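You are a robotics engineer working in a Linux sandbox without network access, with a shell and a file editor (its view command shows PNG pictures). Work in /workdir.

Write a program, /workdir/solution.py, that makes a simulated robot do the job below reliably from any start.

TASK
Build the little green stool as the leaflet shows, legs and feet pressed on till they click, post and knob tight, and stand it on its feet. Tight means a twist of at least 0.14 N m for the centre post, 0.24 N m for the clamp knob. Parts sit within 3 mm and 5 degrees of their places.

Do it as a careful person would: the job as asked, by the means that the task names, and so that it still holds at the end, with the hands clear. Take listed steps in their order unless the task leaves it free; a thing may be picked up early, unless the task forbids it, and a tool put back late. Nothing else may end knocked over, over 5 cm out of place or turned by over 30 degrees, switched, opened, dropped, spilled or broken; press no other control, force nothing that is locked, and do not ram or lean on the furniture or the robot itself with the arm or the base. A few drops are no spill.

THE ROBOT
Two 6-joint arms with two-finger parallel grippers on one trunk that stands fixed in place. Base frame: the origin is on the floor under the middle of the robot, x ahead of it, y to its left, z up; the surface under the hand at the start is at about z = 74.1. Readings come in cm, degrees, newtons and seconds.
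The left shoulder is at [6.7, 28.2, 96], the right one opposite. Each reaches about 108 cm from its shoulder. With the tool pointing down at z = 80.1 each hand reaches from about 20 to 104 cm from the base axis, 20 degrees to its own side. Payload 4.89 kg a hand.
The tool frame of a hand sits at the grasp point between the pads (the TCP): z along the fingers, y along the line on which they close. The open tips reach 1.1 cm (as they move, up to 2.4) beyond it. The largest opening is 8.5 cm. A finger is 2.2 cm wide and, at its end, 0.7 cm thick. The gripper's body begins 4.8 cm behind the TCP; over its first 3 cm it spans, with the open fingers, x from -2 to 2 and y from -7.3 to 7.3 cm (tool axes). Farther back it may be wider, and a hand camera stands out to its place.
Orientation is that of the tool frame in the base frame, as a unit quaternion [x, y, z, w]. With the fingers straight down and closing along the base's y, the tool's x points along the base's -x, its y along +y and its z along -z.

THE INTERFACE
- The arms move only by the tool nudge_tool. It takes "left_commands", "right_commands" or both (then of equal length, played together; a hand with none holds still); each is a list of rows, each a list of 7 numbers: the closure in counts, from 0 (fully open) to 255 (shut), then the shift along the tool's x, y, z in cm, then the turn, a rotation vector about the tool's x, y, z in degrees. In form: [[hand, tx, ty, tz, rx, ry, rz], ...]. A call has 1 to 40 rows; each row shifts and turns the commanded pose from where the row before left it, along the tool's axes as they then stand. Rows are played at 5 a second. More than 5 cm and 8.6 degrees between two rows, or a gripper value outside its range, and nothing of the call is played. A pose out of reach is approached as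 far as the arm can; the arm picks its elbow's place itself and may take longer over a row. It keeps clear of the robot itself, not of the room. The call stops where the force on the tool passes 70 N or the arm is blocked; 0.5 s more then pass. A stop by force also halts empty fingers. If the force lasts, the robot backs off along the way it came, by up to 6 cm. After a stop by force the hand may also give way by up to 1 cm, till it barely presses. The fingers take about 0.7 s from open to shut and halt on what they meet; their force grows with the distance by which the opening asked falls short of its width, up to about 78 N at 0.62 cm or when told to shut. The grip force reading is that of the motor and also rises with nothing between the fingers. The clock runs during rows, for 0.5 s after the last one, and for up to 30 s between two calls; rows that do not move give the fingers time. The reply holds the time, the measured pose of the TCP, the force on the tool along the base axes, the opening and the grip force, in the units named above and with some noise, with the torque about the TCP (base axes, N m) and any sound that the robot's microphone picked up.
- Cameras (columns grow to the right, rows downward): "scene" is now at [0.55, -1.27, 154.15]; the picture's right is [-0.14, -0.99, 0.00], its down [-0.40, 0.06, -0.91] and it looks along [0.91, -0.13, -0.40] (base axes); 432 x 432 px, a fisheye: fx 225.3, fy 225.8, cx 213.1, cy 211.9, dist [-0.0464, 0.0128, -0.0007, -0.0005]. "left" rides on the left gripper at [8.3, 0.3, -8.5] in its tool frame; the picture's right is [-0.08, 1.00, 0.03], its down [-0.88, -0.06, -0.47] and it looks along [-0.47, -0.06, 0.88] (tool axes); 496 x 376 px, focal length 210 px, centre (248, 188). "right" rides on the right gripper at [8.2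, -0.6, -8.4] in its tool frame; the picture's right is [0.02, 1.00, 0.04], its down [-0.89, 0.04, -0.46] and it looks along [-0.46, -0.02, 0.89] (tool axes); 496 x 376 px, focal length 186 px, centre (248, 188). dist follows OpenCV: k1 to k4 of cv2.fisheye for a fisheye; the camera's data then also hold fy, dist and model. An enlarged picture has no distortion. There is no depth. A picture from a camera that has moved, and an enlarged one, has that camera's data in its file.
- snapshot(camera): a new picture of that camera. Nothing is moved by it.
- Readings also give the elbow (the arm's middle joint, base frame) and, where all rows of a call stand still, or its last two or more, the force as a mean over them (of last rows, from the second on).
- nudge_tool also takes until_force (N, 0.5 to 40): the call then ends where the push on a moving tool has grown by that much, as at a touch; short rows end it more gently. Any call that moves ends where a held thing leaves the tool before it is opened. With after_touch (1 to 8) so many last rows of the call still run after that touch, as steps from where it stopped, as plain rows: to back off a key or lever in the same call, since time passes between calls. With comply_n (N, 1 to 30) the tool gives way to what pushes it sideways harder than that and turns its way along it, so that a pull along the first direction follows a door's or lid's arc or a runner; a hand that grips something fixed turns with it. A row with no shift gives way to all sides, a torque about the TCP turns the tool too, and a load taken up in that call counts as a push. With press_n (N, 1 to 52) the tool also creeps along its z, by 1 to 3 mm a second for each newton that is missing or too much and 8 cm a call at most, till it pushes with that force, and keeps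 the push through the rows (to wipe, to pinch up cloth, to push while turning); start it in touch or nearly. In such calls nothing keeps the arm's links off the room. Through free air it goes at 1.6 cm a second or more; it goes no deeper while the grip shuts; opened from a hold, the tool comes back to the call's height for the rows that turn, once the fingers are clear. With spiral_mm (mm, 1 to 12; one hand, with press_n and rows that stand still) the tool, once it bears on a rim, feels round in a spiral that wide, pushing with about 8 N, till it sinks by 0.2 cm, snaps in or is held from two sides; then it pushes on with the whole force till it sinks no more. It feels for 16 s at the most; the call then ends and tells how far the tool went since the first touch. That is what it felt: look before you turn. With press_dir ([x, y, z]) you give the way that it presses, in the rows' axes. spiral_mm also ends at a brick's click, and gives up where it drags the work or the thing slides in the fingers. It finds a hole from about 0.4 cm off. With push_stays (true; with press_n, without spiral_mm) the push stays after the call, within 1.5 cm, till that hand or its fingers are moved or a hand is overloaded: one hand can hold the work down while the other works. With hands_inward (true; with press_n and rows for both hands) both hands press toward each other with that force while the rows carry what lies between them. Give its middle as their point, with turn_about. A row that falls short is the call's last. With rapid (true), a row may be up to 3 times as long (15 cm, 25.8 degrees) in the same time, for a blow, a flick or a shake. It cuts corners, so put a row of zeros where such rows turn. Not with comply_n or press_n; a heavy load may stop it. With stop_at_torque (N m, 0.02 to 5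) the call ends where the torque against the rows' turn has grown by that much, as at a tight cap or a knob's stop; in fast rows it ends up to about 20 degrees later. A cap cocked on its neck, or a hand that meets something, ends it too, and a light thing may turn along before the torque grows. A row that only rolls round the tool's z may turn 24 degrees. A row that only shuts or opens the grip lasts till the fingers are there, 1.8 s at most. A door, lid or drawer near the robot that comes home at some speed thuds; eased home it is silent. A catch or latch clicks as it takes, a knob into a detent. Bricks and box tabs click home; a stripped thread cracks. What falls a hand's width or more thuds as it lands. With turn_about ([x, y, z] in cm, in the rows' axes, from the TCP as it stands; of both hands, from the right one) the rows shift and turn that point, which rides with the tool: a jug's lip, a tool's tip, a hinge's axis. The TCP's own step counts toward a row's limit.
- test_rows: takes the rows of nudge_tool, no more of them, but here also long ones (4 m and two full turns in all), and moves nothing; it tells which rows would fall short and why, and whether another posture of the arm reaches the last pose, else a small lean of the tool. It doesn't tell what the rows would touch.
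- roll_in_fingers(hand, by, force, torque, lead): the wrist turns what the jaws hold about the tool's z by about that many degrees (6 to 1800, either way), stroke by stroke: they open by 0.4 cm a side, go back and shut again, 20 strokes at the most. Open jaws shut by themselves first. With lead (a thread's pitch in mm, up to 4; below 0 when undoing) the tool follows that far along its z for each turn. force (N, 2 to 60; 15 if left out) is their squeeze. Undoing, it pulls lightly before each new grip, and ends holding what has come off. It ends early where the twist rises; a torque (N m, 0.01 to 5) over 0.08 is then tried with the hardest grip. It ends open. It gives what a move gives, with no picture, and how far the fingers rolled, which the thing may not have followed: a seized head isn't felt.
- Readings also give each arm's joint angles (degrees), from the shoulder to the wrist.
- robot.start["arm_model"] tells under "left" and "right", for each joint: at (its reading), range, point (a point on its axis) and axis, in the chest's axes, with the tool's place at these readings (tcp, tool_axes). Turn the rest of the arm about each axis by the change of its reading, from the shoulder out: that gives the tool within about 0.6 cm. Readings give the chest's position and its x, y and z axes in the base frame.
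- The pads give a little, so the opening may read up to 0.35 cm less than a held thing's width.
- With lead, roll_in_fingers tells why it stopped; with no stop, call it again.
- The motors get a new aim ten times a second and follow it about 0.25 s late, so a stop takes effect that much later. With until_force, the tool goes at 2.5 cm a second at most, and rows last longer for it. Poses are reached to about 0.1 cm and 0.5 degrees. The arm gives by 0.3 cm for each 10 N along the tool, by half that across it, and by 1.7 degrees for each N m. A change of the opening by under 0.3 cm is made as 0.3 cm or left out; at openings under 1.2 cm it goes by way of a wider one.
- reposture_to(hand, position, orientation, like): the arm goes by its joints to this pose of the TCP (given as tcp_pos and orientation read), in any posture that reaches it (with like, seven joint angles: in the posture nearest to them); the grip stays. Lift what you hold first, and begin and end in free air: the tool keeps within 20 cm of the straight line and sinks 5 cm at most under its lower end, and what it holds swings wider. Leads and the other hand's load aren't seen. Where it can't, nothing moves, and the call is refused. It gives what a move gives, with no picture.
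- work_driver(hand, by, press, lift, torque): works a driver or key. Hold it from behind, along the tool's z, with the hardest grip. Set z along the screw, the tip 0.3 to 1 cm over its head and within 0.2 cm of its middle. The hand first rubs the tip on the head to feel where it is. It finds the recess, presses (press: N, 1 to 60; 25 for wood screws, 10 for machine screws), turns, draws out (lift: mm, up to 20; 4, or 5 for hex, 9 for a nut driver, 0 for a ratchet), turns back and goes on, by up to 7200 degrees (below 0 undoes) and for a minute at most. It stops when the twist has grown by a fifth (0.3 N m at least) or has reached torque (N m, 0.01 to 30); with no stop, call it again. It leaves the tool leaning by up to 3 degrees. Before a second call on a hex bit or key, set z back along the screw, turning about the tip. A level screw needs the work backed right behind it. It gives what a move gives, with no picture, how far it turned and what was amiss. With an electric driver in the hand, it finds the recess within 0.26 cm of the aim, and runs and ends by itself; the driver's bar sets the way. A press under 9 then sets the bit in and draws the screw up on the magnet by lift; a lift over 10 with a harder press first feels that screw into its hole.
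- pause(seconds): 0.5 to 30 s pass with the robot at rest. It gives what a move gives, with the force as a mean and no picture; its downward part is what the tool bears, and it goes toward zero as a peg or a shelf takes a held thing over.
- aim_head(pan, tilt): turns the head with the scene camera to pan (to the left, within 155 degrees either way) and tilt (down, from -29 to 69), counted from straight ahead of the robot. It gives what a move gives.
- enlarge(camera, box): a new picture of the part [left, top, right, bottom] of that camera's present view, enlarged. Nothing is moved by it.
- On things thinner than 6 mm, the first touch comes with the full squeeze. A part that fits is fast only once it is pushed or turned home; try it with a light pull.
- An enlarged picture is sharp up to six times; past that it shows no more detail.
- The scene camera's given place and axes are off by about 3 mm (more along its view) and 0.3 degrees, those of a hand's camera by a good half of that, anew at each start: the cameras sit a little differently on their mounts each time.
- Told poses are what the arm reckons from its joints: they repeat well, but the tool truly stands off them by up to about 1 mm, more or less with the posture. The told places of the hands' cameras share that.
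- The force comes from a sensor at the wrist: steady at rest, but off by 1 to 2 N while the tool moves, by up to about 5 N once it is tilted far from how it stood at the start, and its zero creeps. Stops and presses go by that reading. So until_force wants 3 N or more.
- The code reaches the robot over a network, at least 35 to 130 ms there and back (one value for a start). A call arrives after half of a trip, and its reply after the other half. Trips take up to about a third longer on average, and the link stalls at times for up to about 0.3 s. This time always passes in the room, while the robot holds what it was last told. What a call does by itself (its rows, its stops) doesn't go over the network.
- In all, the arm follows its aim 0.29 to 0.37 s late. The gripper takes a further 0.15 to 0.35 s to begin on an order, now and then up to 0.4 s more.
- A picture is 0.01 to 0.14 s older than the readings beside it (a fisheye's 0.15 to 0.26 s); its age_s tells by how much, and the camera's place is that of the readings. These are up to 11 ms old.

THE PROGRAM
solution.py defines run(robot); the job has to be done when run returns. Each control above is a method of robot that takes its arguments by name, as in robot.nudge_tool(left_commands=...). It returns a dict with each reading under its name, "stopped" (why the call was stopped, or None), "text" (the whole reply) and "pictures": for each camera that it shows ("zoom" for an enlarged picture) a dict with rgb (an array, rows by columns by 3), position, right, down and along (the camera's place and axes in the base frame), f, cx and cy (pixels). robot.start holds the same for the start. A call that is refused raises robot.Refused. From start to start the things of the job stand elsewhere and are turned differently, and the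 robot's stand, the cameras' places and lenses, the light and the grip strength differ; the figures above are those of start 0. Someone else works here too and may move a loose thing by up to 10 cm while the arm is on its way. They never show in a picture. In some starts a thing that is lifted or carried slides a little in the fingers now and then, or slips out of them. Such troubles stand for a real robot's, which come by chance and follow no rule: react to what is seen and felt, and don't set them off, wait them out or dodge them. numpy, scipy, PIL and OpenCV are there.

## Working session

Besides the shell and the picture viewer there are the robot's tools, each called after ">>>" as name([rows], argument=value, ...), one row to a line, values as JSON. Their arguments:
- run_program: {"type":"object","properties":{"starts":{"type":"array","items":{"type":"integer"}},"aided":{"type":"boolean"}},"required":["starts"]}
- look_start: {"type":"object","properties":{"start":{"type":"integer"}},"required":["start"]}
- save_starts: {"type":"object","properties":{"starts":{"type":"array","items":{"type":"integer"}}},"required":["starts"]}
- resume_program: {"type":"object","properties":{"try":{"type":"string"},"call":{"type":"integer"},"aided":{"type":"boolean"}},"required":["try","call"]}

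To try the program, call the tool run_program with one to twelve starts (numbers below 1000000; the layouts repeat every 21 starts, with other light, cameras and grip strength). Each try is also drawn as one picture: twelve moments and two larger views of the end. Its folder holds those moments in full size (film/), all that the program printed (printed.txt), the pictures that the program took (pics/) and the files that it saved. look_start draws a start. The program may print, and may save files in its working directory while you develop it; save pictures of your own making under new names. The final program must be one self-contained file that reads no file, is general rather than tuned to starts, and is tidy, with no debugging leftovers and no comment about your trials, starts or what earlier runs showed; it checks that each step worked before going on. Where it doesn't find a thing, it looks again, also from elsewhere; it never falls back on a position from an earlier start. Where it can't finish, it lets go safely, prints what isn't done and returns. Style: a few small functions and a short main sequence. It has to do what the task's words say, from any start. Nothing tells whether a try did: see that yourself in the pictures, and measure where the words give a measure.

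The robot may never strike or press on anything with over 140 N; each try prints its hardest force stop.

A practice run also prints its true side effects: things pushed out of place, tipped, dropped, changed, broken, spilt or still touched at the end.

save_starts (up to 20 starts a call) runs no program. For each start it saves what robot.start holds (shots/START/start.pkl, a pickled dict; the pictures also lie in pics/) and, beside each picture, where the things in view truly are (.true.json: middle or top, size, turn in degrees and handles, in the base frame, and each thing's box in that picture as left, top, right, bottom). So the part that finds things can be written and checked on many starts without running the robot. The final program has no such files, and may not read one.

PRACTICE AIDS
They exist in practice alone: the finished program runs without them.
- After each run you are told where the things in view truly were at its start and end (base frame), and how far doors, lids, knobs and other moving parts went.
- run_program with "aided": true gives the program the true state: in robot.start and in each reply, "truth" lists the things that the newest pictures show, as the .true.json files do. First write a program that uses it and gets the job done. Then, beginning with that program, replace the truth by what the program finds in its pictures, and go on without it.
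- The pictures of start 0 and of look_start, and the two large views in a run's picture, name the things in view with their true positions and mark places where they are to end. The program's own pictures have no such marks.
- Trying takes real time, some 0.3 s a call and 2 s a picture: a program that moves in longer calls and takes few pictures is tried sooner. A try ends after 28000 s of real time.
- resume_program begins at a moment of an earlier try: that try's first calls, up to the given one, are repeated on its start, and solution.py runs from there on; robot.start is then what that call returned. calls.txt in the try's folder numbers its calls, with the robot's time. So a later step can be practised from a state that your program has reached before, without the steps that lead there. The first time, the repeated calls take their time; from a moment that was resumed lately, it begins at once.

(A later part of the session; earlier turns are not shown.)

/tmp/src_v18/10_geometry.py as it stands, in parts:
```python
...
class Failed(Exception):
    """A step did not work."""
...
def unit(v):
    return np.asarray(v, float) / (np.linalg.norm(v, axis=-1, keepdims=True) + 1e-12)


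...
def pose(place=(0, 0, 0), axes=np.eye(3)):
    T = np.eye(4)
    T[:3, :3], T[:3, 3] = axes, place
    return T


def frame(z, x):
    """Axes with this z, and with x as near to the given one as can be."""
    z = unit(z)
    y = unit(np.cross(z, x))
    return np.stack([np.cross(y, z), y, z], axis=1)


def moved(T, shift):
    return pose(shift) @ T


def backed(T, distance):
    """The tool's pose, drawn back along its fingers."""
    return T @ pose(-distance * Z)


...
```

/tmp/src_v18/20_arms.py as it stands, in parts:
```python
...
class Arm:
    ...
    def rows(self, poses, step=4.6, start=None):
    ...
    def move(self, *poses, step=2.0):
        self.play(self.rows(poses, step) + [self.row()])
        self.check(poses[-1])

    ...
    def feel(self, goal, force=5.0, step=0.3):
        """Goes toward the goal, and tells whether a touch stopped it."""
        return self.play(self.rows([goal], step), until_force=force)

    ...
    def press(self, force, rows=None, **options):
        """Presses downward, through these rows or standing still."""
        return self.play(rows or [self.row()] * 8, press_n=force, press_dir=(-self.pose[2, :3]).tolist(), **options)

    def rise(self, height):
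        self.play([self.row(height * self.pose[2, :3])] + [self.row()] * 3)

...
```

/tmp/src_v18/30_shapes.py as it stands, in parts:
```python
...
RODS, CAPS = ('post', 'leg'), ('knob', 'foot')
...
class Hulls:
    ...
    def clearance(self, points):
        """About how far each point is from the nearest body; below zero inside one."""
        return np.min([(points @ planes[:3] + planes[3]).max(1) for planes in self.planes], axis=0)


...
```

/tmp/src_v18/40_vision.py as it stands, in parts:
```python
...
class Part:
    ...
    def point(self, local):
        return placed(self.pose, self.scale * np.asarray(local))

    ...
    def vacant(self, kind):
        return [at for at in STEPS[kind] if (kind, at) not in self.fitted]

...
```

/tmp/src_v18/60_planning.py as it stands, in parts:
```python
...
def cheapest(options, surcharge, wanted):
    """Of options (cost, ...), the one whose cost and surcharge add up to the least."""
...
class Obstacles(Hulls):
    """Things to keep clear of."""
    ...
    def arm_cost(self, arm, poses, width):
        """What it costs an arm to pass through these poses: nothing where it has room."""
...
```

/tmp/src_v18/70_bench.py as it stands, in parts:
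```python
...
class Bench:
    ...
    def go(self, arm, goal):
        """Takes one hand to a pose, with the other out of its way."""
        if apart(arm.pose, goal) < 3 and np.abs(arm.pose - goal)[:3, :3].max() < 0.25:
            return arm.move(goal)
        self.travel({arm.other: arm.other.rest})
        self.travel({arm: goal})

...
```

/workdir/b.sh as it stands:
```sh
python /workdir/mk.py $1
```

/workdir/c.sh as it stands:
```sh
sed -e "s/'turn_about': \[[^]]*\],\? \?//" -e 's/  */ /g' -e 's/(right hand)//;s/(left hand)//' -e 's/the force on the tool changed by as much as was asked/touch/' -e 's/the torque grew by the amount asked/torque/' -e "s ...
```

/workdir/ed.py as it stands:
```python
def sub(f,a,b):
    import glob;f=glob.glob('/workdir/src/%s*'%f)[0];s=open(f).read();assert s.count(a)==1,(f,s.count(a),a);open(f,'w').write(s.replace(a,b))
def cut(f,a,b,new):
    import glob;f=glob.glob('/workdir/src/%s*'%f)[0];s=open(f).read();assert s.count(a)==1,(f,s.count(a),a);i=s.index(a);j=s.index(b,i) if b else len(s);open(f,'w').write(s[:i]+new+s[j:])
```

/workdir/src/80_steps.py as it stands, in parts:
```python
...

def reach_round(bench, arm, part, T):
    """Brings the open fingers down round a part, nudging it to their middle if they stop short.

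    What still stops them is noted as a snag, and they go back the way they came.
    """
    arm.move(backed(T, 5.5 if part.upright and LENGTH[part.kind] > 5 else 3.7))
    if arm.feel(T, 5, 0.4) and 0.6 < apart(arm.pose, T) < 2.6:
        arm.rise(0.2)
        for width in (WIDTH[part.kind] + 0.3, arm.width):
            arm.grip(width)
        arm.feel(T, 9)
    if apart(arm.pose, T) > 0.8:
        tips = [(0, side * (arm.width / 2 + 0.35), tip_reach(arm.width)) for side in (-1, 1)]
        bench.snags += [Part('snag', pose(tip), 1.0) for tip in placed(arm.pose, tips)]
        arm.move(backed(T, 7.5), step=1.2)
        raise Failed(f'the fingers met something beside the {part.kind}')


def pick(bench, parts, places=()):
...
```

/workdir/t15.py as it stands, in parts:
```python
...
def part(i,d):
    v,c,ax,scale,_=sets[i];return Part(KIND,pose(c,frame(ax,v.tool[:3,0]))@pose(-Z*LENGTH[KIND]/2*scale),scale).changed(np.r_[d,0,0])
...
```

```bash
cd /workdir && sed -n 150,422p src/80_steps.py
```

```text
            arm = hand_over(bench, arm, places)
        else:
            part = set_down(bench, arm)
            shift_seat(bench)
            arm = pick(bench, [part], places)
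    raise Failed(f'no good hold on the {kind} was found')


# ---------------------------------------------------------------- fitting

# How far above its place a part first meets what it goes onto, and the twist that makes it tight (N m).
LEAD = dict(post=1.55, leg=3.2, brace=6.25, knob=1.0, foot=1.45)
TIGHT = dict(post=0.14, knob=0.24)
STROKE = 320
TAPS = [radius * turn(Z, yaw) @ X for radius in (0.2, 0.4) for yaw in (0, 60, -60, 120, -120, 180)]


def line_up(bench, arm, at):
    """Holds the load just over its place, after a look at both. Returns the tool's pose with the load home."""
    kind, obstacles = arm.held.kind, Obstacles(bench.things)
    hover = (LEAD[kind] + 1.5) * Z

    def in_view(T):
        across = T[:2, 0]
        return abs(across @ unit(T[:2, 3])) + across @ (T[:3, 3] - bench.seat.middle)[:2] / 20

    def wound_up(T):
        return abs(arm.posture(T)[0][3] - arm.side * STROKE / 2) / 30

    def surcharge(T):
        return obstacles.arm_cost(arm, [moved(T, Z), moved(T, hover)], WIDTH[kind] + SLACK)

    def best(cost):
        options = [(cost(T), T) for T in fitting_poses(arm.held, bench.seat.place(at))]
        return cheapest(options, surcharge, f'fit the {kind}')[0]

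    bench.go(arm, moved(best(in_view), hover))
    bench.review_load(arm)
    if kind in TIGHT:
        bench.go(arm, moved(best(wound_up), hover))
    bench.review_seat(arm)
    home = best(lambda T: angle(T[:3, 0], arm.pose[:3, 0]))
    arm.move(moved(home, (LEAD[kind] + 0.7) * Z))
    arm.tare()
    return home


def enter(arm, home, taps=()):
    """Lowers the load, and tells whether it went in. On a rim it taps at these offsets, then feels round."""
    rim = home[2, 3] + LEAD[arm.held.kind] - min(1.2, 0.4 * LEAD[arm.held.kind])
    arm.feel(moved(home, -0.3 * Z), 5, 0.25)
    for aside in taps:
        if arm.pose[2, 3] > rim:
            arm.move(moved(arm.pose, 0.4 * Z), moved(home, aside + (arm.pose[2, 3] + 0.4 - home[2, 3]) * Z))
            arm.feel(moved(home, aside - 0.3 * Z), 5, 0.25)
    if arm.pose[2, 3] > rim:
        arm.press(12, spiral_mm=6)
    return arm.pose[2, 3] < rim


def holds_fast(bench, arm):
    """Lifts the load a little, and tells whether the seat comes along. If it slid in the fingers, it is tried anew."""
    arm.ease()
    low = arm.pose
    arm.move(moved(low, 1.2 * Z), step=0.5)
    seen = fit(bench.seat.carried(pose(0.5 * Z)), bench.seat_views(arm), (0.5, 0.5, 1, 2, 2, 5), 1.3)
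    arm.feel(low, 9, 0.3)
    if seen.quality < 0.42:
        arm.release()
        raise Failed('the seat has shifted')
    lifted = (seen.pose @ inverse(bench.seat.pose) @ low - low)[2, 3] > 0.45
    return lifted or (apart(arm.pose, low) > 0.4 and holds_fast(bench, arm))


def stroke(arm, held, force):
    """Turns a part clockwise as far as the wrist goes, and tells whether its twist stopped that."""
    count = int(np.clip((arm.side * arm.posture(arm.pose)[0][3] + STROKE / 2) / 8, 1, 40))
    return arm.press(force, [arm.row(spin=-8 * held.axis)] * count, turn_about=held.middle.tolist(),
                     stop_at_torque=0.8 * TIGHT[held.kind])


def screw_on(bench, arm, home):
    """Sets the load on its stud and turns it once round. Tells whether the thread has caught."""
    if arm.held.kind == 'knob':
        arm.feel(home, 4, 0.2)
    elif not enter(arm, home, TAPS):
        return False
    stroke(arm, arm.held, 10)
    return holds_fast(bench, arm)


def tightness(arm, kind):
    """Twists on by degrees, pushing ever harder, and returns the twist reached as a multiple of the one asked."""
    twist = 0.0
    for force in np.linspace(10, 24, 18):
        if twist < 1.8 * TIGHT[kind]:
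            arm.press(force, [arm.row(), arm.row(spin=1.3 * Z)] + [arm.row()] * 3)
            twist = max(twist, arm.strain[1])
    return twist / TIGHT[kind]


def tighten(bench, kind):
    """Screws a part down, stroke by stroke, till it is tight. The push keeps the seat from turning along."""
    part = Part(kind, bench.seat.place(STEPS[kind][0]), bench.seat.scale)
    T = pose(part.point(GRIP[kind][0] * Z) + (TIPS + 0.2) * Z, DOWN)
    arm = min(bench.arms, key=lambda arm: apart(arm.pose, T) + 100 * (not arm.reaches(T, 1)))
    arm.width = WIDTH[kind] + SLACK
    T = arm.rolls(T, arm.side * STROKE / 2)[-1]
    bench.go(arm, backed(T, 5))
    if arm.feel(T, 5, 0.5):
        raise Failed(f'the fingers did not get round the {kind}')
    if arm.grip() < 1.5:
        bench.seat.fitted = bench.seat.fitted[:-1]
        raise Failed(f'the {kind} is not in its place')
    level, needed = T[:3, 3], 1.6
    for _ in range(12):
        arm.tare()
        stalled = stroke(arm, close_on(arm, part), 16)
        tight = stalled and tightness(arm, kind) > needed
        arm.ease()
        arm.release()
        if tight:
            bench.tight.add(kind)
            return arm.move(backed(arm.pose, 5))
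        if stalled:  # The fingertips may be rubbing on the brace.
            level, needed = T[:3, 3] + 0.35 * Z, 1.25
        arm.move(*arm.rolls(pose(level, frame(-Z, arm.pose[:3, 0])), arm.side * STROKE / 2))
    raise Failed(f'the {kind} does not come tight')


def push_top(arm, part):
    """Pushes on a part's top with the shut fingertips, and a little harder if it does not click."""
    clicks = arm.rig.clicks
    edge = [-np.clip(8 * arm.pose[2, 0], -1, 1), 0, tip_reach(0)]
    top = moved(arm.pose, part.point(LENGTH[part.kind] * Z) - placed(arm.pose, edge))
    arm.move(moved(top, 1.5 * Z))
    arm.grip()
    if arm.feel(moved(top, -0.5 * Z)):
        arm.press(52)
        if arm.rig.clicks == clicks:
            arm.rise(-0.45)
        arm.ease()
    arm.move(moved(top, 1.5 * Z))


def press_on(bench, arm, home):
    """Presses the load on till it clicks: a leg in the fingers, a foot or a stubborn leg by its top."""
    clicks, part = arm.rig.clicks, arm.held.carried(home)
    if not enter(arm, home):
        return False
    for force in (30, 52):
        if part.kind == 'leg' and arm.rig.clicks == clicks:
            arm.press(force)
    if arm.rig.clicks == clicks:
        arm.ease()
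        arm.release()
        push_top(arm, part)
    if arm.rig.clicks > clicks:
        return True
    arm.grip(WIDTH[part.kind] + SLACK)
    arm.feel(home)
    arm.held = close_on(arm, part)
    return holds_fast(bench, arm)


def lay_on(_, arm, home):
    """Lowers the brace over the legs, and tells whether it is down on the post."""
    return enter(arm, home) and arm.pose[2, 3] < home[2, 3] + 0.7


FASTEN = dict(post=screw_on, leg=press_on, brace=lay_on, knob=screw_on, foot=press_on)


def mount(bench, kind):
    """Fetches one part and fits it, at the vacant place that the other arm would reach worst."""
    if not bench.loads:
        shift_seat(bench)
    arm = fetch(bench, kind)
    at = max((at for at in bench.seat.vacant(kind) if can_fit(arm, arm.held, [bench.seat.place(at)])),
             key=lambda at: np.linalg.norm(bench.seat.point(at) - arm.other.base))
    for _ in range(3):
        done = FASTEN[kind](bench, arm, line_up(bench, arm, at))
        bench.seat.fitted += ((kind, at),) * bool(done)
        arm.ease()
        if done and arm.held:
            arm.release()
        arm.move(moved(arm.pose, (4 if done else 1.5) * Z))
        if done:
            return
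    if kind == 'foot':  # Its ends look much alike: one that won't go on may be upside down.
        arm.held = arm.held.reversed()
    elif kind == 'knob':
        set_down(bench, arm)
    raise Failed(f'the {kind} did not go on')


def quarter_turn(bench):
    """Lays the stool on its side, or rolls it from there onto its feet and lets it down on an open finger."""
    if bench.seat.upright:
        bench.survey(VANTAGES[0])
    arm, grip, carried, rolled = choose_quarter_turn(bench.arms, bench.seat, bench.others)
    arm.width, width, poses = 4.8, WIDTH['leg'] if bench.seat.upright else 2.4, guiding(rolled, grip)
    bench.go(arm, backed(bench.seat.pose @ grip, 5))
    bench.review_seat(arm)
    if arm.feel(bench.seat.pose @ grip, 6, 0.5) or abs(arm.grip() - width) > 0.5:
        raise Failed(f'the {arm.name} hand missed the stool')
    arm.held = bench.seat.at(inverse(grip))
    arm.move(*(stage.pose @ grip for stage in carried), step=1.0)
    arm.feel(moved(poses[0], -0.8 * Z), 7, 0.2)
    for start, goal in zip(poses, poses[1:4]):
        arm.press(6, arm.rows([goal], 0.7, start))
    arm.release()
    bench.seat = rolled[-1]
    for T, opening in zip(poses[4:], (6.6, OPEN)):  # The rim would jam between the fingers as it comes level.
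        arm.move(T, step=0.8)
        arm.grip(opening)
    arm.move(backed(poses[-1], 5), step=0.8)
    bench.survey(VANTAGES[0])


# ---------------------------------------------------------------- the job

def free_hands(bench, keep_parts=False):
    """Opens the empty hands and draws them back, and sets down what the others hold."""
    for arm in bench.arms:
        if not arm.held and arm.pose[2, 3] < bench.table + 32:
            arm.release()
            arm.play(arm.rows([arm.drawn_in(backed(arm.pose, 6))], 2.0))
    for arm in bench.arms:
        if arm.held and (arm.held.kind == 'seat' or not keep_parts):
            set_down(bench, arm)


def remaining(bench):
    """What is still to be done, in the leaflet's order: a name, a step and its arguments."""
    steps = [] if bench.calibrated else [('find the parts', Bench.calibrate)]
    steps += [('take a leg off the edge of the insert', make_safe)] if bench.teetering else []
    for kind in STEPS:
        steps += [(f'fit a {kind}', mount, kind)] * len(bench.seat.vacant(kind))
        if kind in TIGHT and kind not in bench.tight:
            steps.append((f'tighten the {kind}', tighten, kind))
    if bench.seat.axis[2] > -0.9:
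        return steps + [('stand the stool on its feet', quarter_turn)]
    return steps + ([] if bench.seat.quality else [('see that the stool stands', Bench.survey)])


def wind_up(bench):
    """Lets go of everything, clears the hands away and tells how far the job got."""
    for _ in range(2):
        for step in (free_hands, Bench.park):
            with contextlib.suppress(Failed):
                step(bench)
    undone = ', '.join(name for name, *_ in remaining(bench))
    print(f'Not done: {undone}.' if undone else 'The stool is built and stands on its feet.')


def run(robot):
    bench, mishaps = Bench(Rig(robot)), 0
    for _ in range(50):
        if not remaining(bench) or mishaps > 8:
            break
        try:
            if mishaps:
                free_hands(bench, keep_parts=mishaps != 4)
                if bench.calibrated:
                    bench.take_stock()
            for _, step, *arguments in remaining(bench)[:1]:
                step(bench, *arguments)
            mishaps = 0
        except (Failed, np.linalg.LinAlgError, cv2.error) as mishap:
            print(f'Mishap: {mishap}.')
            mishaps += 1
    wind_up(bench)
```

```bash
cd /workdir && cat > /tmp/e.py <<'E'
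from ed import *
sub('80','''def reach_round(bench, arm, part, T):''','''def roll_clear(bench, arm, rod):
    """If a post or leg lies hard against something, rolls it away from that under the shut fingertips."""
    obstacles = Obstacles([thing for thing in bench.things if thing is not rod])
    spot, ways = rod.point(3.5 * Z), np.outer((1, -1), unit(np.cross(rod.axis, Z)))
    room = obstacles.clearance(spot + 2 * ways)
    if room.min() < 0.2 and room.max() > 0.6:
        away, arm.width = ways[room.argmax()], 0.0
        options = [(0, pose(spot + 4.9 * Z - 0.7 * away, frame(-Z, way))) for way in ways]
        T, = cheapest(options, lambda T: obstacles.arm_cost(arm, [T], 0.0), f'roll the {rod.kind} clear')
        bench.go(arm, T)
        if arm.feel(moved(T, -1.8 * Z), 4, 0.2):
            arm.press(3, arm.rows([moved(arm.pose, 3 * away)], 0.25))
        arm.rise(3)


def reach_round(bench, arm, part, T):''')
sub('80','''        arm.move(backed(T, 7.5), step=1.2)
        raise Failed(f'the fingers met''','''        arm.move(backed(T, 7.5), step=1.2)
        if part.kind in RODS and not part.upright:
            roll_clear(bench, arm, part)
        raise Failed(f'the fingers met''')
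E
python - < /tmp/e.py && cat r.sh && sh r.sh runs/086_start220 59
```

```text
# usage: sh r.sh runs/NNN_startS call [extra.py]
cd /workdir; sh b.sh; echo "_RESUME='$(base64 -w0 $1/state$(printf %04d $2).pkl)'" >> solution.py; [ -n "$3" ] && cat $3 >> solution.py; true
```

```bash
cd /workdir && cat > /tmp/stop_post.py <<'E'
_r2=remaining
def remaining(b): return [] if not b.seat.vacant('post') else _r2(b)
E
sh r.sh runs/086_start220 59 /tmp/stop_post.py
```

```text
(no output)
```

>>> resume_program(try="086_start220", call=59)

```text
start 220: the program ran to its end; ended at 275 s after 79 calls; force stops 0; side effects: none; picture: runs/087_start220/film.png
truly, at the start (base frame, cm): stool seat middle [79.5, -22.9, 76.6], turned -165.0 degrees; cross brace middle [78.5, -57.7, 76.8], turned -121.0 degrees; centre post middle [74.3, 7.6, 77.0], turned -58.0 degrees; stool leg middle [74.0, 14.6, 82.6], turned -177.0 degrees; stool leg middle [93.9, -8.2, 76.3], turned -79.0 degrees; stool leg middle [88.4, 29.5, 76.3], turned 89.0 degrees; stool leg middle [97.6, 7.2, 76.3], turned 23.0 degrees; clamp knob middle [64.2, -2.1, 75.7], turned 28.0 degrees; rubber foot middle [66.8, -43.5, 76.7], turned 92.0 degrees; rubber foot middle [58.5, -61.9, 76.7], turned -55.0 degrees; rubber foot middle [59.2, -52.4, 76.7], turned 27.0 degrees; rubber foot middle [61.6, -41.1, 76.7], turned -45.0 degrees; stool brace insert middle [70.9, -55.1, 75.6], turned -107.0 degrees; stool leg insert middle [80.7, 6.9, 76.3], turned -88.0 degrees
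truly, at the end (base frame, cm): stool seat middle [79.6, -22.9, 76.6], turned -165.0 degrees; cross brace middle [78.5, -57.7, 76.8], turned -121.0 degrees; centre post middle [79.6, -22.9, 81.3], turned 33.0 degrees; stool leg middle [73.9, 14.6, 82.6], turned -177.0 degrees; stool leg middle [93.9, -8.2, 76.3], turned -78.0 degrees; stool leg middle [88.4, 29.5, 76.3], turned 89.0 degrees; stool leg middle [97.6, 7.2, 76.3], turned 23.0 degrees; clamp knob middle [64.2, -2.1, 75.7], turned 28.0 degrees; rubber foot middle [66.8, -43.5, 76.7], turned 92.0 degrees; rubber foot middle [58.5, -61.9, 76.7], turned -55.0 degrees; rubber foot middle [59.2, -52.4, 76.7], turned 27.0 degrees; rubber foot middle [61.6, -41.1, 76.7], turned -45.0 degrees
Mishap: the fingers met something beside the post.
The stool is built and stands on its feet.
```

```bash
cd /workdir && cat runs/087_start220/log.txt | sh c.sh 200 | grep -v '^ \(seat\|brace\|leg\|knob\|foot\)' | sed -n 10,48p; echo; grep -n -B12 -A8 -i 'force' runs/086_start221/log.txt | grep -v until_force | head -0; grep -n 'stopped' runs/086_start221/log.txt | grep -v 'touch\|torque\|twist' | sh c.sh 250
```

```text
 #10 t145 L2 [76.08, -3.19, 85.88] F[0.6, -1.3, 0.7] Mz-0.01 op4.32/0 q7=124
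 #11 t146 L3 [76.43, -2.63, 82.18] F[0.9, -0.7, 0.9] Mz-0.01 op4.32/0 q7=124
 #12 t149 {until_force: 5} L10 [76.84, -2.18, 79.59] F[0.4, -0.6, 1.0] Mz-0.03 op4.32/0 q7=123 stopped in row 10 : touch
 #13 t150 L4 [76.73, -2.16, 79.76] F[0.4, -0.5, 0.1] Mz-0.04 op4.32/0 q7=123
 #14 t151 L1 [76.77, -2.17, 79.85] F[0.9, -0.4, 2.8] Mz-0.03 op2.86/0 q7=123
 #15 t153 L1 [76.77, -2.17, 79.72] F[0.2, -0.5, 0.5] Mz-0.03 op4.35/0 q7=123
 #16 t154 {until_force: 9} L4 [76.89, -2.17, 79.55] F[-0.5, -1.8, 2.2] Mz0.01 op4.35/0 q7=123 stopped in row 4 : touch
 #17 t156 L7 [75.95, -3.18, 85.87] F[0.7, -0.6, 0.2] Mz-0.03 op4.35/0 q7=124
 #18 t160 L16 [77.44, 0.71, 81.64] F[0.3, -0.4, 0.8] Mz0.0 op0.0/37 q7=29
 #19 t162 {until_force: 4} L9 [77.47, 0.72, 80.45] F[0.4, -0.6, 0.9] Mz-0.02 op0.0/37 q7=29 stopped in row 9 : touch
 #20 t166 {press_n: 3} L12 [74.46, 0.26, 80.46] F[0.5, -0.1, 2.9] Mz-0.04 op0.0/37 q7=30
 #21 t167 L4 [74.45, 0.33, 83.39] F[0.2, -0.8, 0.7] Mz-0.02 op0.0/37 q7=30
PRINT Mishap: the fingers met something beside the post.
== free_hands real 146
 #22 t168 L1 [74.44, 0.32, 83.39] F[0.4, -1.0, 0.2] Mz-0.03 op1.8/0 q7=30
 #23 t170 L4 [74.5, 0.32, 89.36] F[0.6, -0.8, -0.2] Mz-0.04 op1.8/0 q7=30
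 #24 t174 L15 [47.93, 33.08, 119.86] F[0.3, -0.2, -0.1] Mz-0.02 op1.8/0 q7=-6
 #27 t177 L14 [73.96, 5.0, 108.05] F[0.7, -0.5, 0.6] Mz-0.01 op8.53/0 q7=-62 R14 [82.01, -46.88, 108.04] F[-2.4, 2.6, -0.2] Mz0.12 op8.53/0 q7=-97
SURVEY table 74.85 scale 0.975 
 post [75.2 0.39 76.75] ax[-0.15 0.99 -0.02] q0.46 
== mount post real 162
== pick real 162
GRASP left post [74.75 -0.31 77.99] [ 0. -0.01 -1. ] w4.3 held [ 2.58 -0. 1.23]
 #30 t196 R14 [48.02, -33.04, 120.07] F[-0.1, 0.7, -0.2] Mz-0.01 op8.53/0 q7=-6
 #31 t200 L15 [68.85, -0.93, 92.57] F[0.2, -0.7, 0.4] Mz0.0 op6.53/0 q7=122
 #33 t202 L7 [74.73, -0.17, 85.46] F[0.4, -0.2, 0.9] Mz0.0 op6.53/0 q7=120
SEEN post [74.97 0.13 76.89] ax[-0.13 0.99 -0.04] q0.88 q2 0.93 
GRASP left post [74.59 -1.18 78.18] [ 0.01 -0.04 -1. ] w4.3 held [ 1.93 -0. 1.23]
 #35 t207 L2 [74.59, -0.92, 85.67] F[0.3, -1.5, 0.3] Mz-0.02 op4.32/0 q7=120
 #36 t209 L3 [74.51, -1.01, 81.86] F[0.2, -0.6, 0.3] Mz-0.03 op4.32/0 q7=119
 #37 t211 {until_force: 5} L10 [74.62, -1.11, 78.22] F[-0.1, -0.2, 0.8] Mz-0.04 op4.32/0 q7=119
 #38 t213 L1 [74.62, -1.12, 78.22] F[-0.1, -1.0, 1.1] Mz-0.04 op2.86/1 q7=120
 #39 t214 L1 [74.62, -1.12, 78.22] F[0.1, -0.6, 0.6] Mz-0.04 op2.52/0 q7=120
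 #40 t215 L1 [74.62, -1.12, 78.23] F[-0.4, -0.8, 1.4] Mz-0.03 op2.48/47 q7=120
 #41 t217 L5 [74.59, -1.11, 82.19] F[0.3, -0.2, -0.5] Mz-0.04 op2.48/47 q7=120
LOAD post [74.3 0.05 80.71] ax[-0.14 0.99 -0.01] q0.85 held [1.97 0.11 1.53] [-1. 0. -0.03]
== hand_over real 214
 #44 t222 L20 [80.96, 1.96, 94.19] F[0.2, -0.1, -0.3] Mz0.03 op2.48/47 q7=-80
 #45 t225 R13 [81.05, -8.38, 102.7] F[2.9, -1.9, -0.7] Mz0.31 op4.32/0 q7=4

44: #31 t56 {until_force: 5} L19 [73.54, 7.23, 80.65] F[-0.5, 0.1, 0.5] Mz0.03 op3.0/0 q7=-13 stopped in row 15 : touch
88: #54 t98 {until_force: 7} R17 [65.59, -12.21, 79.39] F[0.2, -0.2, -1.2] Mz0.01 op4.2/54 q7=45 stopped in row 17 : touch
140: #94 t158 {until_force: 5} R11 [70.99, -2.94, 83.52] F[0.5, 0.2, 0.5] Mz0.02 op2.69/46 q7=-164 stopped in row 11 : touch
235: #174 t314 {until_force: 5} R17 [78.61, -11.05, 87.76] F[-0.5, -0.1, 1.7] Mz0.0 op2.39/54 q7=110 stopped in row 17 : touch
290: #216 t383 {until_force: 5} R18 [66.31, -12.97, 87.52] F[0.1, 0.7, 0.9] Mz0.01 op2.44/54 q7=111 stopped in row 18 : touch
344: #257 t449 {until_force: 5} R18 [75.86, 6.57, 87.55] F[0.3, 0.1, 0.9] Mz0.0 op2.39/54 q7=-74 stopped in row 18 : touch
371: #277 t491 {until_force: 4} L16 [84.43, 12.94, 82.52] F[-0.3, 0.9, 0.5] Mz0.07 op3.13/54 q7=-118 stopped in row 15 : touch
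403: #300 t525 {until_force: 5} L17 [63.85, 4.58, 87.77] F[-0.9, 1.3, -0.6] Mz0.01 op2.39/53 q7=120 stopped in row 17 : touch
439: #326 t566 {until_force: 5} R30 [70.88, -3.04, 85.87] F[0.8, 0.3, 1.6] Mz-0.01 op3.93/54 q7=-78 stopped in row 30 : touch
555: #425 t767 R1 [65.55, -24.11, 77.91] F[0.1, 0.1, 0.5] Mz0.01 op3.32/2 q7=4 stopped in row 1 : the held thing left the tool
573: #438 t779 {until_force: 5} R11 [78.78, -10.42, 92.18] F[0.3, 0.5, 1.1] Mz0.03 op3.44/29 q7=108 stopped in row 8 : touch
610: #465 t811 {until_force: 5} R10 [66.64, -13.14, 92.6] F[0.0, 0.5, 1.8] Mz0.03 op3.44/28 q7=108 stopped in row 6 : touch
617: #471 t823 {until_force: 5.0} R7 [66.62, -13.13, 94.12] F[0.3, 0.4, 1.6] Mz0.02 op0.0/44 q7=108 stopped in row 4 : touch
618: #472 t825 {press_n: 52} R8 [66.79, -12.99, 92.91] F[0.2, -1.4, 4.1] Mz0.0 op0.0/43 q7=108 heard: snap stops so far: 1, the hardest at 106 N stopped in row 8 : the force on the tool passed its limit at 106 N (the readings are from after the stop)
661: #504 t867 {until_force: 5.0} R7 [75.66, 6.44, 93.0] F[0.6, 0.0, 1.6] Mz0.02 op0.0/44 q7=-60 stops so far: 1, the hardest at 106 N stopped in row 7 : touch
680: #518 t889 R1 [71.93, -24.83, 77.99] F[-0.1, 0.0, 0.7] Mz0.0 op3.32/2 q7=-17 stops so far: 1, the hardest at 106 N stopped in row 1 : the held thing left the tool
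699: #532 t904 {until_force: 5} R10 [63.42, 4.01, 91.18] F[0.2, 0.3, 2.2] Mz0.01 op3.44/28 q7=-73 stops so far: 1, the hardest at 106 N stopped in row 10 : touch
705: #537 t912 {until_force: 5.0} R7 [63.4, 3.95, 93.01] F[0.4, 0.2, 2.0] Mz0.02 op0.0/39 q7=-73 stops so far: 1, the hardest at 106 N stopped in row 7 : touch
728: #556 t952 {until_force: 7} L14 [68.48, -3.48, 91.04] F[0.3, -1.1, -3.8] Mz-0.01 op3.13/54 q7=-57 stops so far: 1, the hardest at 106 N stopped in row 11 : touch
748: #572 t984 {until_force: 7} L14 [82.61, -13.93, 96.27] F[-0.4, 0.3, -5.0] Mz0.06 op2.52/54 q7=36 stops so far: 1, the hardest at 106 N stopped in row 14 : touch
```

```bash
cd /workdir && sed -n 568,580p runs/086_start221/log.txt | sh c.sh 330; echo ...; sed -n 598,622p runs/086_start221/log.txt | sh c.sh 330; echo ...; sed -n 652,665p runs/086_start221/log.txt | sh c.sh 200; grep -h -o 'passed its limit at [0-9]* N' runs/0[5-8]*/log.txt | sort | uniq -c
```

```text
SEAT seat [71. -3.05 76.42] ax[0. 0. 1.] q0.66 free q0.69 tilt1.1
 #436 t775 R2 [78.83, -10.49, 93.37] F[0.0, -0.1, 1.1] Mz0.0 op3.36/25 q7=108
 #437 t776 R2 [78.83, -10.49, 93.38] F[-0.1, -0.3, 1.5] Mz0.0 op3.44/29 q7=108
HOME [ 78.82 -10.48 91.18]
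 #438 t779 {until_force: 5} R11 [78.78, -10.42, 92.18] F[0.3, 0.5, 1.1] Mz0.03 op3.44/29 q7=108 stopped in row 8 : touch
 #439 t781 {press_n: 12, spiral_mm: 6} R8 [78.81, -10.49, 90.96] F[0.0, 0.8, 1.0] Mz0.0 op3.44/29 q7=108 the right tool went since the first touch: [0.0, -0.04, -1.2] heard: snap stopped in row 8 : it sank and bears again, or is held from two sides
 #440 t783 R4 [78.81, -10.49, 90.96] F[-0.2, 0.5, 0.3] Mz0.0 op3.44/29 q7=108
 #441 t784 R1 [78.81, -10.49, 90.96] F[0.1, 0.3, 0.6] Mz0.0 op5.21/0 q7=108
 #442 t786 R4 [78.82, -10.47, 94.93] F[0.2, 0.4, 0.2] Mz-0.02 op5.21/0 q7=108
== mount foot real 1136
== pick real 1136
GRASP right foot [ 68.15 -35.42 78.21] [-0.08 0.03 -1. ] w5.2 held [-0. 0. 2.66]
...
LOAD foot [ 67.85 -35.59 80.37] ax[ 0. -0.02 1. ] q0.78 held [-0.03 -0. 2.71] [-0.01 0. -1. ]
== line_up real 1155
 #458 t806 R11 [66.52, -12.85, 94.2] F[-0.2, 0.1, 1.0] Mz0.01 op3.13/12 q7=108
LOAD foot [ 66.46 -12.92 92.57] ax[ 0. -0. 1.] q0.79 held [-0.04 -0.01 2.75] [-0.01 0. -1. ]
SEAT seat [71.08 -3.29 76.41] ax[-0. -0. 1.] q0.73 free q0.77 tilt0.3
 #463 t808 R2 [66.6, -13.2, 93.35] F[0.6, 0.6, 0.5] Mz0.05 op3.4/25 q7=108
 #464 t809 R2 [66.6, -13.19, 93.36] F[0.3, 0.5, 0.7] Mz0.04 op3.44/28 q7=108
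HOME [ 66.59 -13.09 91.21]
 #465 t811 {until_force: 5} R10 [66.64, -13.14, 92.6] F[0.0, 0.5, 1.8] Mz0.03 op3.44/28 q7=108 stopped in row 6 : touch
 #466 t815 {press_n: 12, spiral_mm: 6} R8 [66.62, -13.23, 91.66] F[0.7, 0.1, 2.6] Mz0.0 op3.44/28 q7=108 the right tool went since the first touch: [-0.02, -0.08, -0.91] stopped in row 8 : it sank and bears again, or is held from two sides
 #467 t817 R4 [66.62, -13.23, 91.66] F[0.2, 0.2, 1.4] Mz0.0 op3.44/28 q7=108
 #468 t818 R1 [66.62, -13.23, 91.66] F[0.2, 0.4, 1.1] Mz0.0 op5.27/0 q7=108
== push_top real 1183
 #469 t819 R3 [66.64, -13.12, 94.69] F[0.1, 0.4, 0.3] Mz-0.01 op5.27/0 q7=108
 #470 t821 R1 [66.63, -13.12, 94.68] F[0.1, 0.4, 0.3] Mz-0.01 op0.0/43 q7=108
 #471 t823 {until_force: 5.0} R7 [66.62, -13.13, 94.12] F[0.3, 0.4, 1.6] Mz0.02 op0.0/44 q7=108 stopped in row 4 : touch
 #472 t825 {press_n: 52} R8 [66.79, -12.99, 92.91] F[0.2, -1.4, 4.1] Mz0.0 op0.0/43 q7=108 heard: snap stops so far: 1, the hardest at 106 N stopped in row 8 : the force on the tool passed its limit at 106 N (the readings are from after the stop)
 #473 t826 R4 [66.79, -12.99, 92.92] F[0.4, 0.2, 0.5] Mz0.01 op0.0/43 q7=108 stops so far: 1, the hardest at 106 N
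 #474 t828 R2 [66.55, -13.08, 94.6] F[0.4, 0.5, 0.1] Mz-0.01 op0.0/44 q7=108 stops so far: 1, the hardest at 106 N
 #475 t829 R4 [66.54, -13.08, 94.6] F[0.6, 0.2, 0.2] Mz-0.01 op0.0/44 q7=108 stops so far: 1, the hardest at 106 N
 #476 t831 R4 [66.58, -13.12, 98.54] F[0.1, 0.3, 0.4] Mz-0.01 op0.0/44 q7=108 stops so far: 1, the hardest at 106 N
...
 #497 t856 R2 [75.64, 6.33, 93.45] F[0.4, 0.2, 0.9] Mz0.03 op3.4/22 q7=-60 stops so far: 1, the hardest at 106 N
 #498 t857 R2 [75.64, 6.33, 93.45] F[0.4, 0.3, 1.2] Mz0.03 op3.44/29 q7=-60 stops so far: 1, the hardest at 106 N
HOME [75.62 6.35 91.3 ]
 #499 t859 {until_force: 5} R10 [75.64, 6.34, 91.07] F[0.6, 0.2, 1.0] Mz0.02 op3.44/29 q7=-60 stops so far: 1, the hardest at 106 N
 #500 t861 R4 [75.65, 6.34, 91.09] F[0.4, 0.3, 1.0] Mz0.03 op3.44/29 q7=-60 stops so far: 1, the hardest at 106 N
 #501 t862 R1 [75.64, 6.34, 91.1] F[0.4, 0.2, 0.9] Mz0.03 op5.27/0 q7=-60 stops so far: 1, the hardest at 106 N
== push_top real 1242
 #502 t864 R3 [75.67, 6.37, 94.6] F[0.3, 0.0, 0.0] Mz0.02 op5.27/0 q7=-60 stops so far: 1, the hardest at 106 N
 #503 t865 R1 [75.67, 6.37, 94.61] F[0.1, 0.3, 0.2] Mz0.02 op0.0/38 q7=-60 stops so far: 1, the hardest at 106 N
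 #504 t867 {until_force: 5.0} R7 [75.66, 6.44, 93.0] F[0.6, 0.0, 1.6] Mz0.02 op0.0/44 q7=-60 stops so far: 1, the hardest at 106 N stopped in row 7 : touch
 #505 t870 {press_n: 52} R8 [75.65, 6.47, 92.83] F[-6.8, -3.4, 52.0] Mz-0.01 op0.0/44 q7=-60 heard: snap stops so far: 1, the hardest at 106 N
 #506 t871 R4 [75.74, 6.46, 92.86] F[1.9, 0.6, 6.5] Mz-0.02 op0.0/44 q7=-60 stops so far: 1, the hardest at 106 N
 #507 t872 R2 [75.61, 6.37, 94.29] F[0.2, 0.5, 0.3] Mz-0.01 op0.0/38 q7=-60 stops so far: 1, the hardest at 106 N
 #508 t874 R4 [75.61, 6.36, 94.3] F[0.5, 0.5, 0.3] Mz-0.01 op0.0/39 q7=-60 stops so far: 1, the hardest at 106 N
      1 passed its limit at 106 N
```

```bash
cd /workdir && cat > /tmp/e.py <<'E'
from ed import *
sub('80','''def push_top(arm, part):''','''def press_till_click(arm, clicks):
    """Presses till more than so many clicks were heard: harder by steps, lest a part that gives way be struck."""
    for force in (18, 35, 52):
        if arm.rig.clicks == clicks:
            arm.press(force)


def push_top(arm, part):''')
sub('80','''        arm.press(52)
''','''        press_till_click(arm, clicks)
''')
sub('80','''    for force in (30, 52):
        if part.kind == 'leg' and arm.rig.clicks == clicks:
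            arm.press(force)
''','''    if part.kind == 'leg':
        press_till_click(arm, clicks)
''')
E
python - < /tmp/e.py; L=runs/086_start230/log.txt; n=$(grep -n 'foot slipped' $L | cut -d: -f1); tail -n +$((n-6)) $L | grep -v '^ *\(seat\|brace\|leg\|knob\) ' | grep -v ' [LR]1 ' | sh c.sh 170 | head -120
```

```text
 #480 t865 R5 [66.82, -42.16, 81.13] F[0.3, -0.5, 0.7] Mz-0.01 op3.0/10 q7=-13
LOAD foot [ 66.86 -42.17 79.47] ax[ 0.02 -0.01 1. ] q0.84 held [-0.03 -0. 2.73] [-0.01 0. -1. ]
== line_up real 1245
 #483 FAILED [48.12, 33.07, 120.08] 5.12 0.1 [79.68, -15.9, 93.78] 2.75 0.1
PRINT Mishap: the foot slipped out of the right hand.
== free_hands real 1250
 #485 t872 R3 [79.65, -15.84, 99.76] F[0.1, -1.2, 0.4] Mz-0.02 op4.56/0 q7=98
 #486 t875 R14 [47.94, -32.93, 120.03] F[0.8, -0.8, 1.5] Mz-0.02 op4.56/0 q7=-6
 #489 t879 L13 [80.31, 19.71, 111.96] F[-0.1, -0.6, -0.9] Mz0.0 op8.53/0 q7=-75 R13 [79.78, -18.31, 111.98] F[0.7, -0.7, 1.1] Mz-0.07 op8.53/0 q7=-74
SURVEY table 73.66 scale 1.015 
 foot [ 71.27 -37.7 75.58] ax[0.01 0.01 1. ] q0.59 
 foot [ 73.54 -45.76 75.5 ] ax[-0.03 0.04 1. ] q0.59 
 foot [ 74.31 -19.44 74.87] ax[0. 0.05 1. ] q0.43
 #492 t885 R13 [48.05, -33.08, 120.01] F[-0.1, 0.1, 0.8] Mz-0.01 op8.53/0 q7=-6
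 #493 t889 L16 [71.24, -11.81, 101.44] F[0.3, 0.2, -0.4] Mz0.02 op8.53/0 q7=100
 #495 t892 L11 [71.1, -0.45, 101.64] F[0.4, -0.6, -0.6] Mz0.02 op8.53/0 q7=-47
 #497 t896 L14 [47.96, 32.95, 119.93] F[0.6, -0.4, -0.8] Mz0.02 op8.53/0 q7=-6
 #498 t900 R16 [75.33, -0.55, 101.77] F[-0.3, -1.0, 1.2] Mz-0.01 op8.53/0 q7=132
 #500 t903 R10 [67.2, -6.13, 107.53] F[0.8, -0.4, 0.3] Mz-0.01 op8.53/0 q7=20
 #502 t906 R10 [75.24, -11.75, 101.53] F[-0.2, -0.3, 0.5] Mz-0.01 op8.53/0 q7=-97
 #504 t910 R14 [47.93, -32.86, 120.01] F[0.2, -1.0, 0.7] Mz-0.01 op8.53/0 q7=-6
STRAY foot [ 74.31 -19.52 74.66] ax[ 0.09 -0.03 1. ] q0.68
== mount foot real 1295
GRASP right seat [73.21 -6.14 86.17] [ 0. 0. -1.] w5.8 held [-0. 0. 12.52]
== pick real 1295
GRASP right seat [73.21 -6.14 86.17] [ 0. 0. -1.] w5.8 held [-0. 0. 12.52]
 #506 t916 R11 [73.41, -12.11, 100.09] F[0.0, -1.2, 0.9] Mz-0.01 op6.51/0 q7=10
 #508 t918 R4 [73.19, -6.14, 93.68] F[0.6, -0.6, 1.2] Mz-0.02 op6.51/0 q7=15
SEEN seat [73.2 -6.09 75.48] ax[-0. -0. 1.] q0.84 q2 0.84 
GRASP right seat [73.2 -6.09 86.16] [ 0. 0. -1.] w5.8 held [ 0. -0. 12.52]
 #510 t919 R2 [73.19, -6.14, 93.69] F[0.4, -1.0, 1.3] Mz-0.01 op5.84/0 q7=15
 #511 t920 R3 [73.22, -6.09, 89.81] F[0.2, -1.1, 2.0] Mz0.0 op5.84/0 q7=15
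 #512 t923 {until_force: 5} R10 [73.23, -6.08, 86.13] F[0.0, -1.4, 1.0] Mz-0.01 op5.84/0 q7=15
 #516 t929 R5 [73.24, -6.09, 90.13] F[0.1, -0.5, -8.0] Mz-0.04 op3.49/51 q7=15
== set_down real 1315
 #517 t932 R7 [70.03, -2.91, 88.72] F[-0.1, -1.1, -7.4] Mz0.0 op3.49/51 q7=21
 #518 t936 {until_force: 7} R17 [70.09, -3.09, 86.15] F[-0.5, -0.1, -2.9] Mz0.02 op3.49/51 q7=21 stopped in row 16 : touch
 #520 t939 R4 [69.99, -3.08, 91.15] F[0.0, -0.9, 0.2] Mz-0.03 op5.35/0 q7=21
== pick real 1331
GRASP right foot [ 74.45 -19.57 76.16] [-0.09 0.03 -1. ] w5.2 held [ 0. -0. 2.63]
 #521 t942 R12 [75.18, -19.79, 83.55] F[0.7, -0.9, 1.3] Mz-0.02 op5.35/0 q7=-34
 #522 t943 R3 [74.84, -19.68, 79.93] F[-0.1, -0.7, 1.5] Mz-0.03 op5.35/0 q7=-34
 #523 t946 {until_force: 5} R10 [74.5, -19.47, 76.09] F[0.7, -0.4, 1.5] Mz-0.01 op5.35/0 q7=-34
 #529 t957 R10 [75.25, -19.85, 86.24] F[-0.5, -0.5, 1.4] Mz-0.03 op2.96/12 q7=-34
LOAD foot [ 75.16 -19.84 84.78] ax[ 0.09 -0.04 1. ] q0.84 held [-0.01 -0.01 2.6 ] [-0.01 0. -1. ]
== line_up real 1353
 #532 t961 R13 [77.53, -10.55, 92.81] F[0.4, -1.5, 0.8] Mz-0.02 op2.96/12 q7=109
LOAD foot [ 77.51 -10.52 91.41] ax[0. 0.01 1. ] q0.84 held [ 0.02 -0.01 2.55] [-0.01 0. -1. ]
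SEAT seat [69.97 -3.05 75.5 ] ax[ 0. -0. 1.] q0.74 free q0.79 tilt0.5
 #537 t963 R2 [77.46, -10.45, 91.93] F[0.6, -1.2, 0.7] Mz-0.02 op2.96/12 q7=109
 #538 t964 R2 [77.46, -10.44, 91.94] F[0.6, -1.2, 0.3] Mz-0.02 op2.96/12 q7=109
HOME [ 77.46 -10.5 89.79]
 #539 t966 {until_force: 5} R10 [77.47, -10.52, 91.24] F[-0.4, -0.5, 2.7] Mz-0.02 op2.96/12 q7=109 stopped in row 5 : touch
 #540 t983 {press_n: 12, spiral_mm: 6} R8 [78.08, -10.62, 91.2] F[-0.7, 4.2, 7.8] Mz0.0 op2.96/12 q7=109 the right tool went since the first touch: [0.59, -0.08, -0.04]
 #541 t984 R4 [78.05, -10.74, 91.19] F[-0.1, 1.8, 3.2] Mz-0.01 op2.96/12 q7=109
 #542 t986 R2 [78.09, -10.8, 92.57] F[0.4, -0.7, 0.4] Mz-0.04 op2.96/12 q7=109
== line_up real 1437
 #543 t987 R2 [77.51, -10.45, 92.77] F[0.2, -1.0, 0.7] Mz-0.02 op2.96/11 q7=110
LOAD foot [ 77.5 -10.43 91.36] ax[-0.01 0.01 1. ] q0.87 held [ 0.04 -0.01 2.54] [-0.01 0. -1. ]
SEAT seat [71.39 -3.85 75.5 ] ax[-0. 0. 1.] q0.75 free q0.80 tilt0.4
 #548 t988 R2 [78.97, -11.18, 91.94] F[0.2, -0.2, 0.7] Mz-0.02 op2.96/11 q7=107
 #549 t990 R2 [78.98, -11.18, 91.94] F[0.4, -0.4, 0.6] Mz-0.02 op2.96/12 q7=107
HOME [ 79.05 -11.15 89.78]
 #550 t992 {until_force: 5} R10 [79.02, -11.19, 91.21] F[0.4, 0.0, 1.6] Mz-0.02 op2.96/12 q7=107 stopped in row 6 : touch
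 #551 t1009 {press_n: 12, spiral_mm: 6} R8 [79.0, -10.53, 91.15] F[-3.9, -1.4, 8.6] Mz-0.01 op3.0/13 q7=107 the right tool went since the first touch: [-0.01, 0.63, -0.03
 #552 t1010 R4 [79.1, -10.53, 91.16] F[0.0, -1.5, 1.3] Mz-0.01 op2.96/11 q7=108
 #553 t1012 R2 [79.1, -10.58, 92.6] F[0.0, -1.0, 1.1] Mz-0.02 op2.96/12 q7=108
== line_up real 1515
 #554 t1013 R2 [79.09, -11.12, 92.76] F[0.2, -0.7, 1.4] Mz-0.02 op2.96/12 q7=107
LOAD foot [ 79.07 -11.05 91.43] ax[0. 0.01 1. ] q0.87 held [ 0.06 -0.01 2.48] [-0.01 0. -1. ]
SEAT seat [72.3 -4.07 75.5 ] ax[ 0. -0. 1.] q0.72 free q0.76 tilt0.4
 #559 t1014 R2 [80.07, -11.19, 91.85] F[0.3, -0.5, 1.2] Mz-0.02 op2.96/12 q7=106
 #560 t1016 R2 [80.07, -11.19, 91.87] F[0.1, -0.4, 1.3] Mz-0.02 op2.96/11 q7=106
HOME [ 80.12 -11.22 89.72]
 #561 t1017 {until_force: 5} R10 [80.1, -11.18, 91.18] F[0.4, -0.5, 1.5] Mz-0.01 op2.96/12 q7=106 stopped in row 6 : touch
 #562 t1035 {press_n: 12, spiral_mm: 6} R8 [80.74, -11.24, 91.15] F[-2.0, 2.9, 8.1] Mz0.0 op2.96/13 q7=105 the right tool went since the first touch: [0.64, -0.06, -0.01]
 #563 t1036 R4 [80.73, -11.32, 91.14] F[0.1, 2.0, 3.4] Mz-0.01 op2.96/12 q7=105
 #564 t1038 R2 [80.72, -11.34, 92.53] F[-0.4, -1.3, 0.6] Mz-0.02 op2.96/11 q7=105
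PRINT Mishap: the foot did not go on.
== free_hands real 1595
 #565 t1042 R16 [82.1, -23.26, 108.06] F[0.1, -0.9, 1.5] Mz-0.03 op2.96/11 q7=-78
 #568 t1046 L14 [81.96, 24.69, 107.97] F[0.2, -0.7, -1.5] Mz0.02 op8.53/0 q7=-79
SURVEY table 73.66 scale 1.015 
 foot [ 71.27 -37.72 75.54] ax[ 0.02 -0.04 1. ] q0.36 
 foot [ 73.39 -46.11 75.3 ] ax[0.06 0.15 0.99] q0.13
== mount foot real 1612
LOAD foot [ 82.12 -24.01 106.58] ax[-0. -0.4 -0.92] q0.79 held [ 0.13 -0.02 0.45] [ 0.01 -0. 1. ]
== set_down real 1616
 #573 t1052 L13 [48.0, 33.1, 119.84] F[0.6, -0.5, -0.5] Mz0.01 op8.53/0 q7=-6
 #574 t1056 R14 [86.03, -17.83, 78.78] F[0.3, -0.2, 1.0] Mz0.0 op2.96/12 q7=-73
 #575 t1060 {until_force: 4} R17 [86.05, -17.8, 76.17] F[0.9, -0.2, 2.7] Mz0.0 op2.96/12 q7=-72 stopped in row 17 : touch
 #577 t1062 R4 [86.06, -17.79, 81.17] F[-0.5, -0.4, 0.4] Mz-0.02 op4.81/0 q7=-72
== pick real 1636
GRASP right foot [ 86.51 -19.24 76.25] [-0.24 0.65 -0.72] w5.2 held [0.63 0. 1.34]
 #578 t1068 R21 [84.16, -30.48, 90.74] F[0.3, -0.5, 0.6] Mz-0.02 op6.51/0 q7=49
 #580 t1071 R9 [88.31, -24.13, 81.59] F[-0.4, -0.9, 1.6] Mz-0.08 op6.51/0 q7=54
SEEN foot [ 86. -17.6 73.76] ax[ 0. 0.33 -0.94] q0.70 q2 0.70 hole -1.00 0.25
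GRASP right foot [ 86.55 -17.65 75.6 ] [-0. -0.01 -1. ] w5.2 held [0.31 0. 0.79]
 #582 t1079 R31 [86.58, -17.6, 83.07] F[0.0, -0.1, 1.4] Mz-0.01 op5.21/0 q7=-82
 #583 t1080 R3 [86.54, -17.59, 79.27] F[0.0, -0.3, 1.3] Mz-0.02 op5.21/0 q7=-82
 #584 t1083 {until_force: 5} R10 [86.58, -17.7, 75.77] F[0.2, -0.1, 1.6] Mz-0.02 op5.21/1 q7=-82 stopped in row 10 : touch
 #590 t1092 R5 [86.58, -17.66, 80.04] F[0.3, -0.3, 1.3] Mz-0.02 op3.0/11 q7=-82
LOAD foot [ 86.62 -17.98 78.5 ] ax[-0. 0.33 -0.94] q0.94 held [ 0.68 -0.04 0.49] [-0.34 0. 0.94]
== set_down real 1670
 #593 t1097 R18 [88.13, -54.15, 78.66] F[0.3, -0.7, 1.8] Mz-0.04 op3.0/11 q7=-92
 #594 t1101 {until_force: 4} R17 [88.12, -54.31, 76.29] F[0.5, -0.7, 2.9] Mz-0.05 op3.0/11 q7=-92 stopped in row 15 : touch
 #596 t1104 R4 [88.43, -52.6, 81.02] F[0.9, -0.6, 1.4] Mz-0.09 op4.81/0 q7=-91
== pick real 1684
GRASP right foot [ 86.65 -55.36 76.58] [ 0.68 0.12 -0.72] w5.2 held [-0.63 0. 1.34]
 #597 t1109 R16 [76.02, -51.11, 86.64] F[0.5, -0.3, 0.8] Mz0.07 op6.51/0 q7=-28
 #599 t1110 R5 [79.02, -53.67, 84.11] F[0.4, -0.4, 0.7] Mz0.04 op6.51/0 q7=-30 the right forearm leant on something, up to 35 N stops so far: 1 stopped in row 4 : the arm
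PRINT Mishap: the right hand did not get to its place.
== free_hands real 1691
 #601 t1113 R4 [74.95, -54.5, 88.41] F[0.5, -1.0, 0.4] Mz0.12 op8.32/0 q7=-32 the right forearm leant on something, up to 10 N stops so far: 1
 #602 t1116 R13 [47.93, -33.02, 120.03] F[1.0, -0.6, 0.8] Mz0.0 op8.32/0 q7=-6 stops so far: 1
 #605 t1120 L11 [70.08, 34.7, 112.01] F[0.1, -1.2, -1.5] Mz0.01 op8.53/0 q7=-86 R11 [70.04, -33.28, 111.93] F[1.1, -1.3, 1.5] Mz-0.09 op8.32/0 q7=-85 stops so far: 1
SURVEY table 73.66 scale 1.015 
 foot [ 88.03 -55.38 74.87] ax[-0.04 0.03 1. ] q0.61 
 foot [ 73.62 -45.82 75.4 ] ax[-0.1 0.05 0.99] q0.59 
 foot [ 71.35 -37.75 75.48] ax[-0.03 -0.02 1. ] q0.51
```

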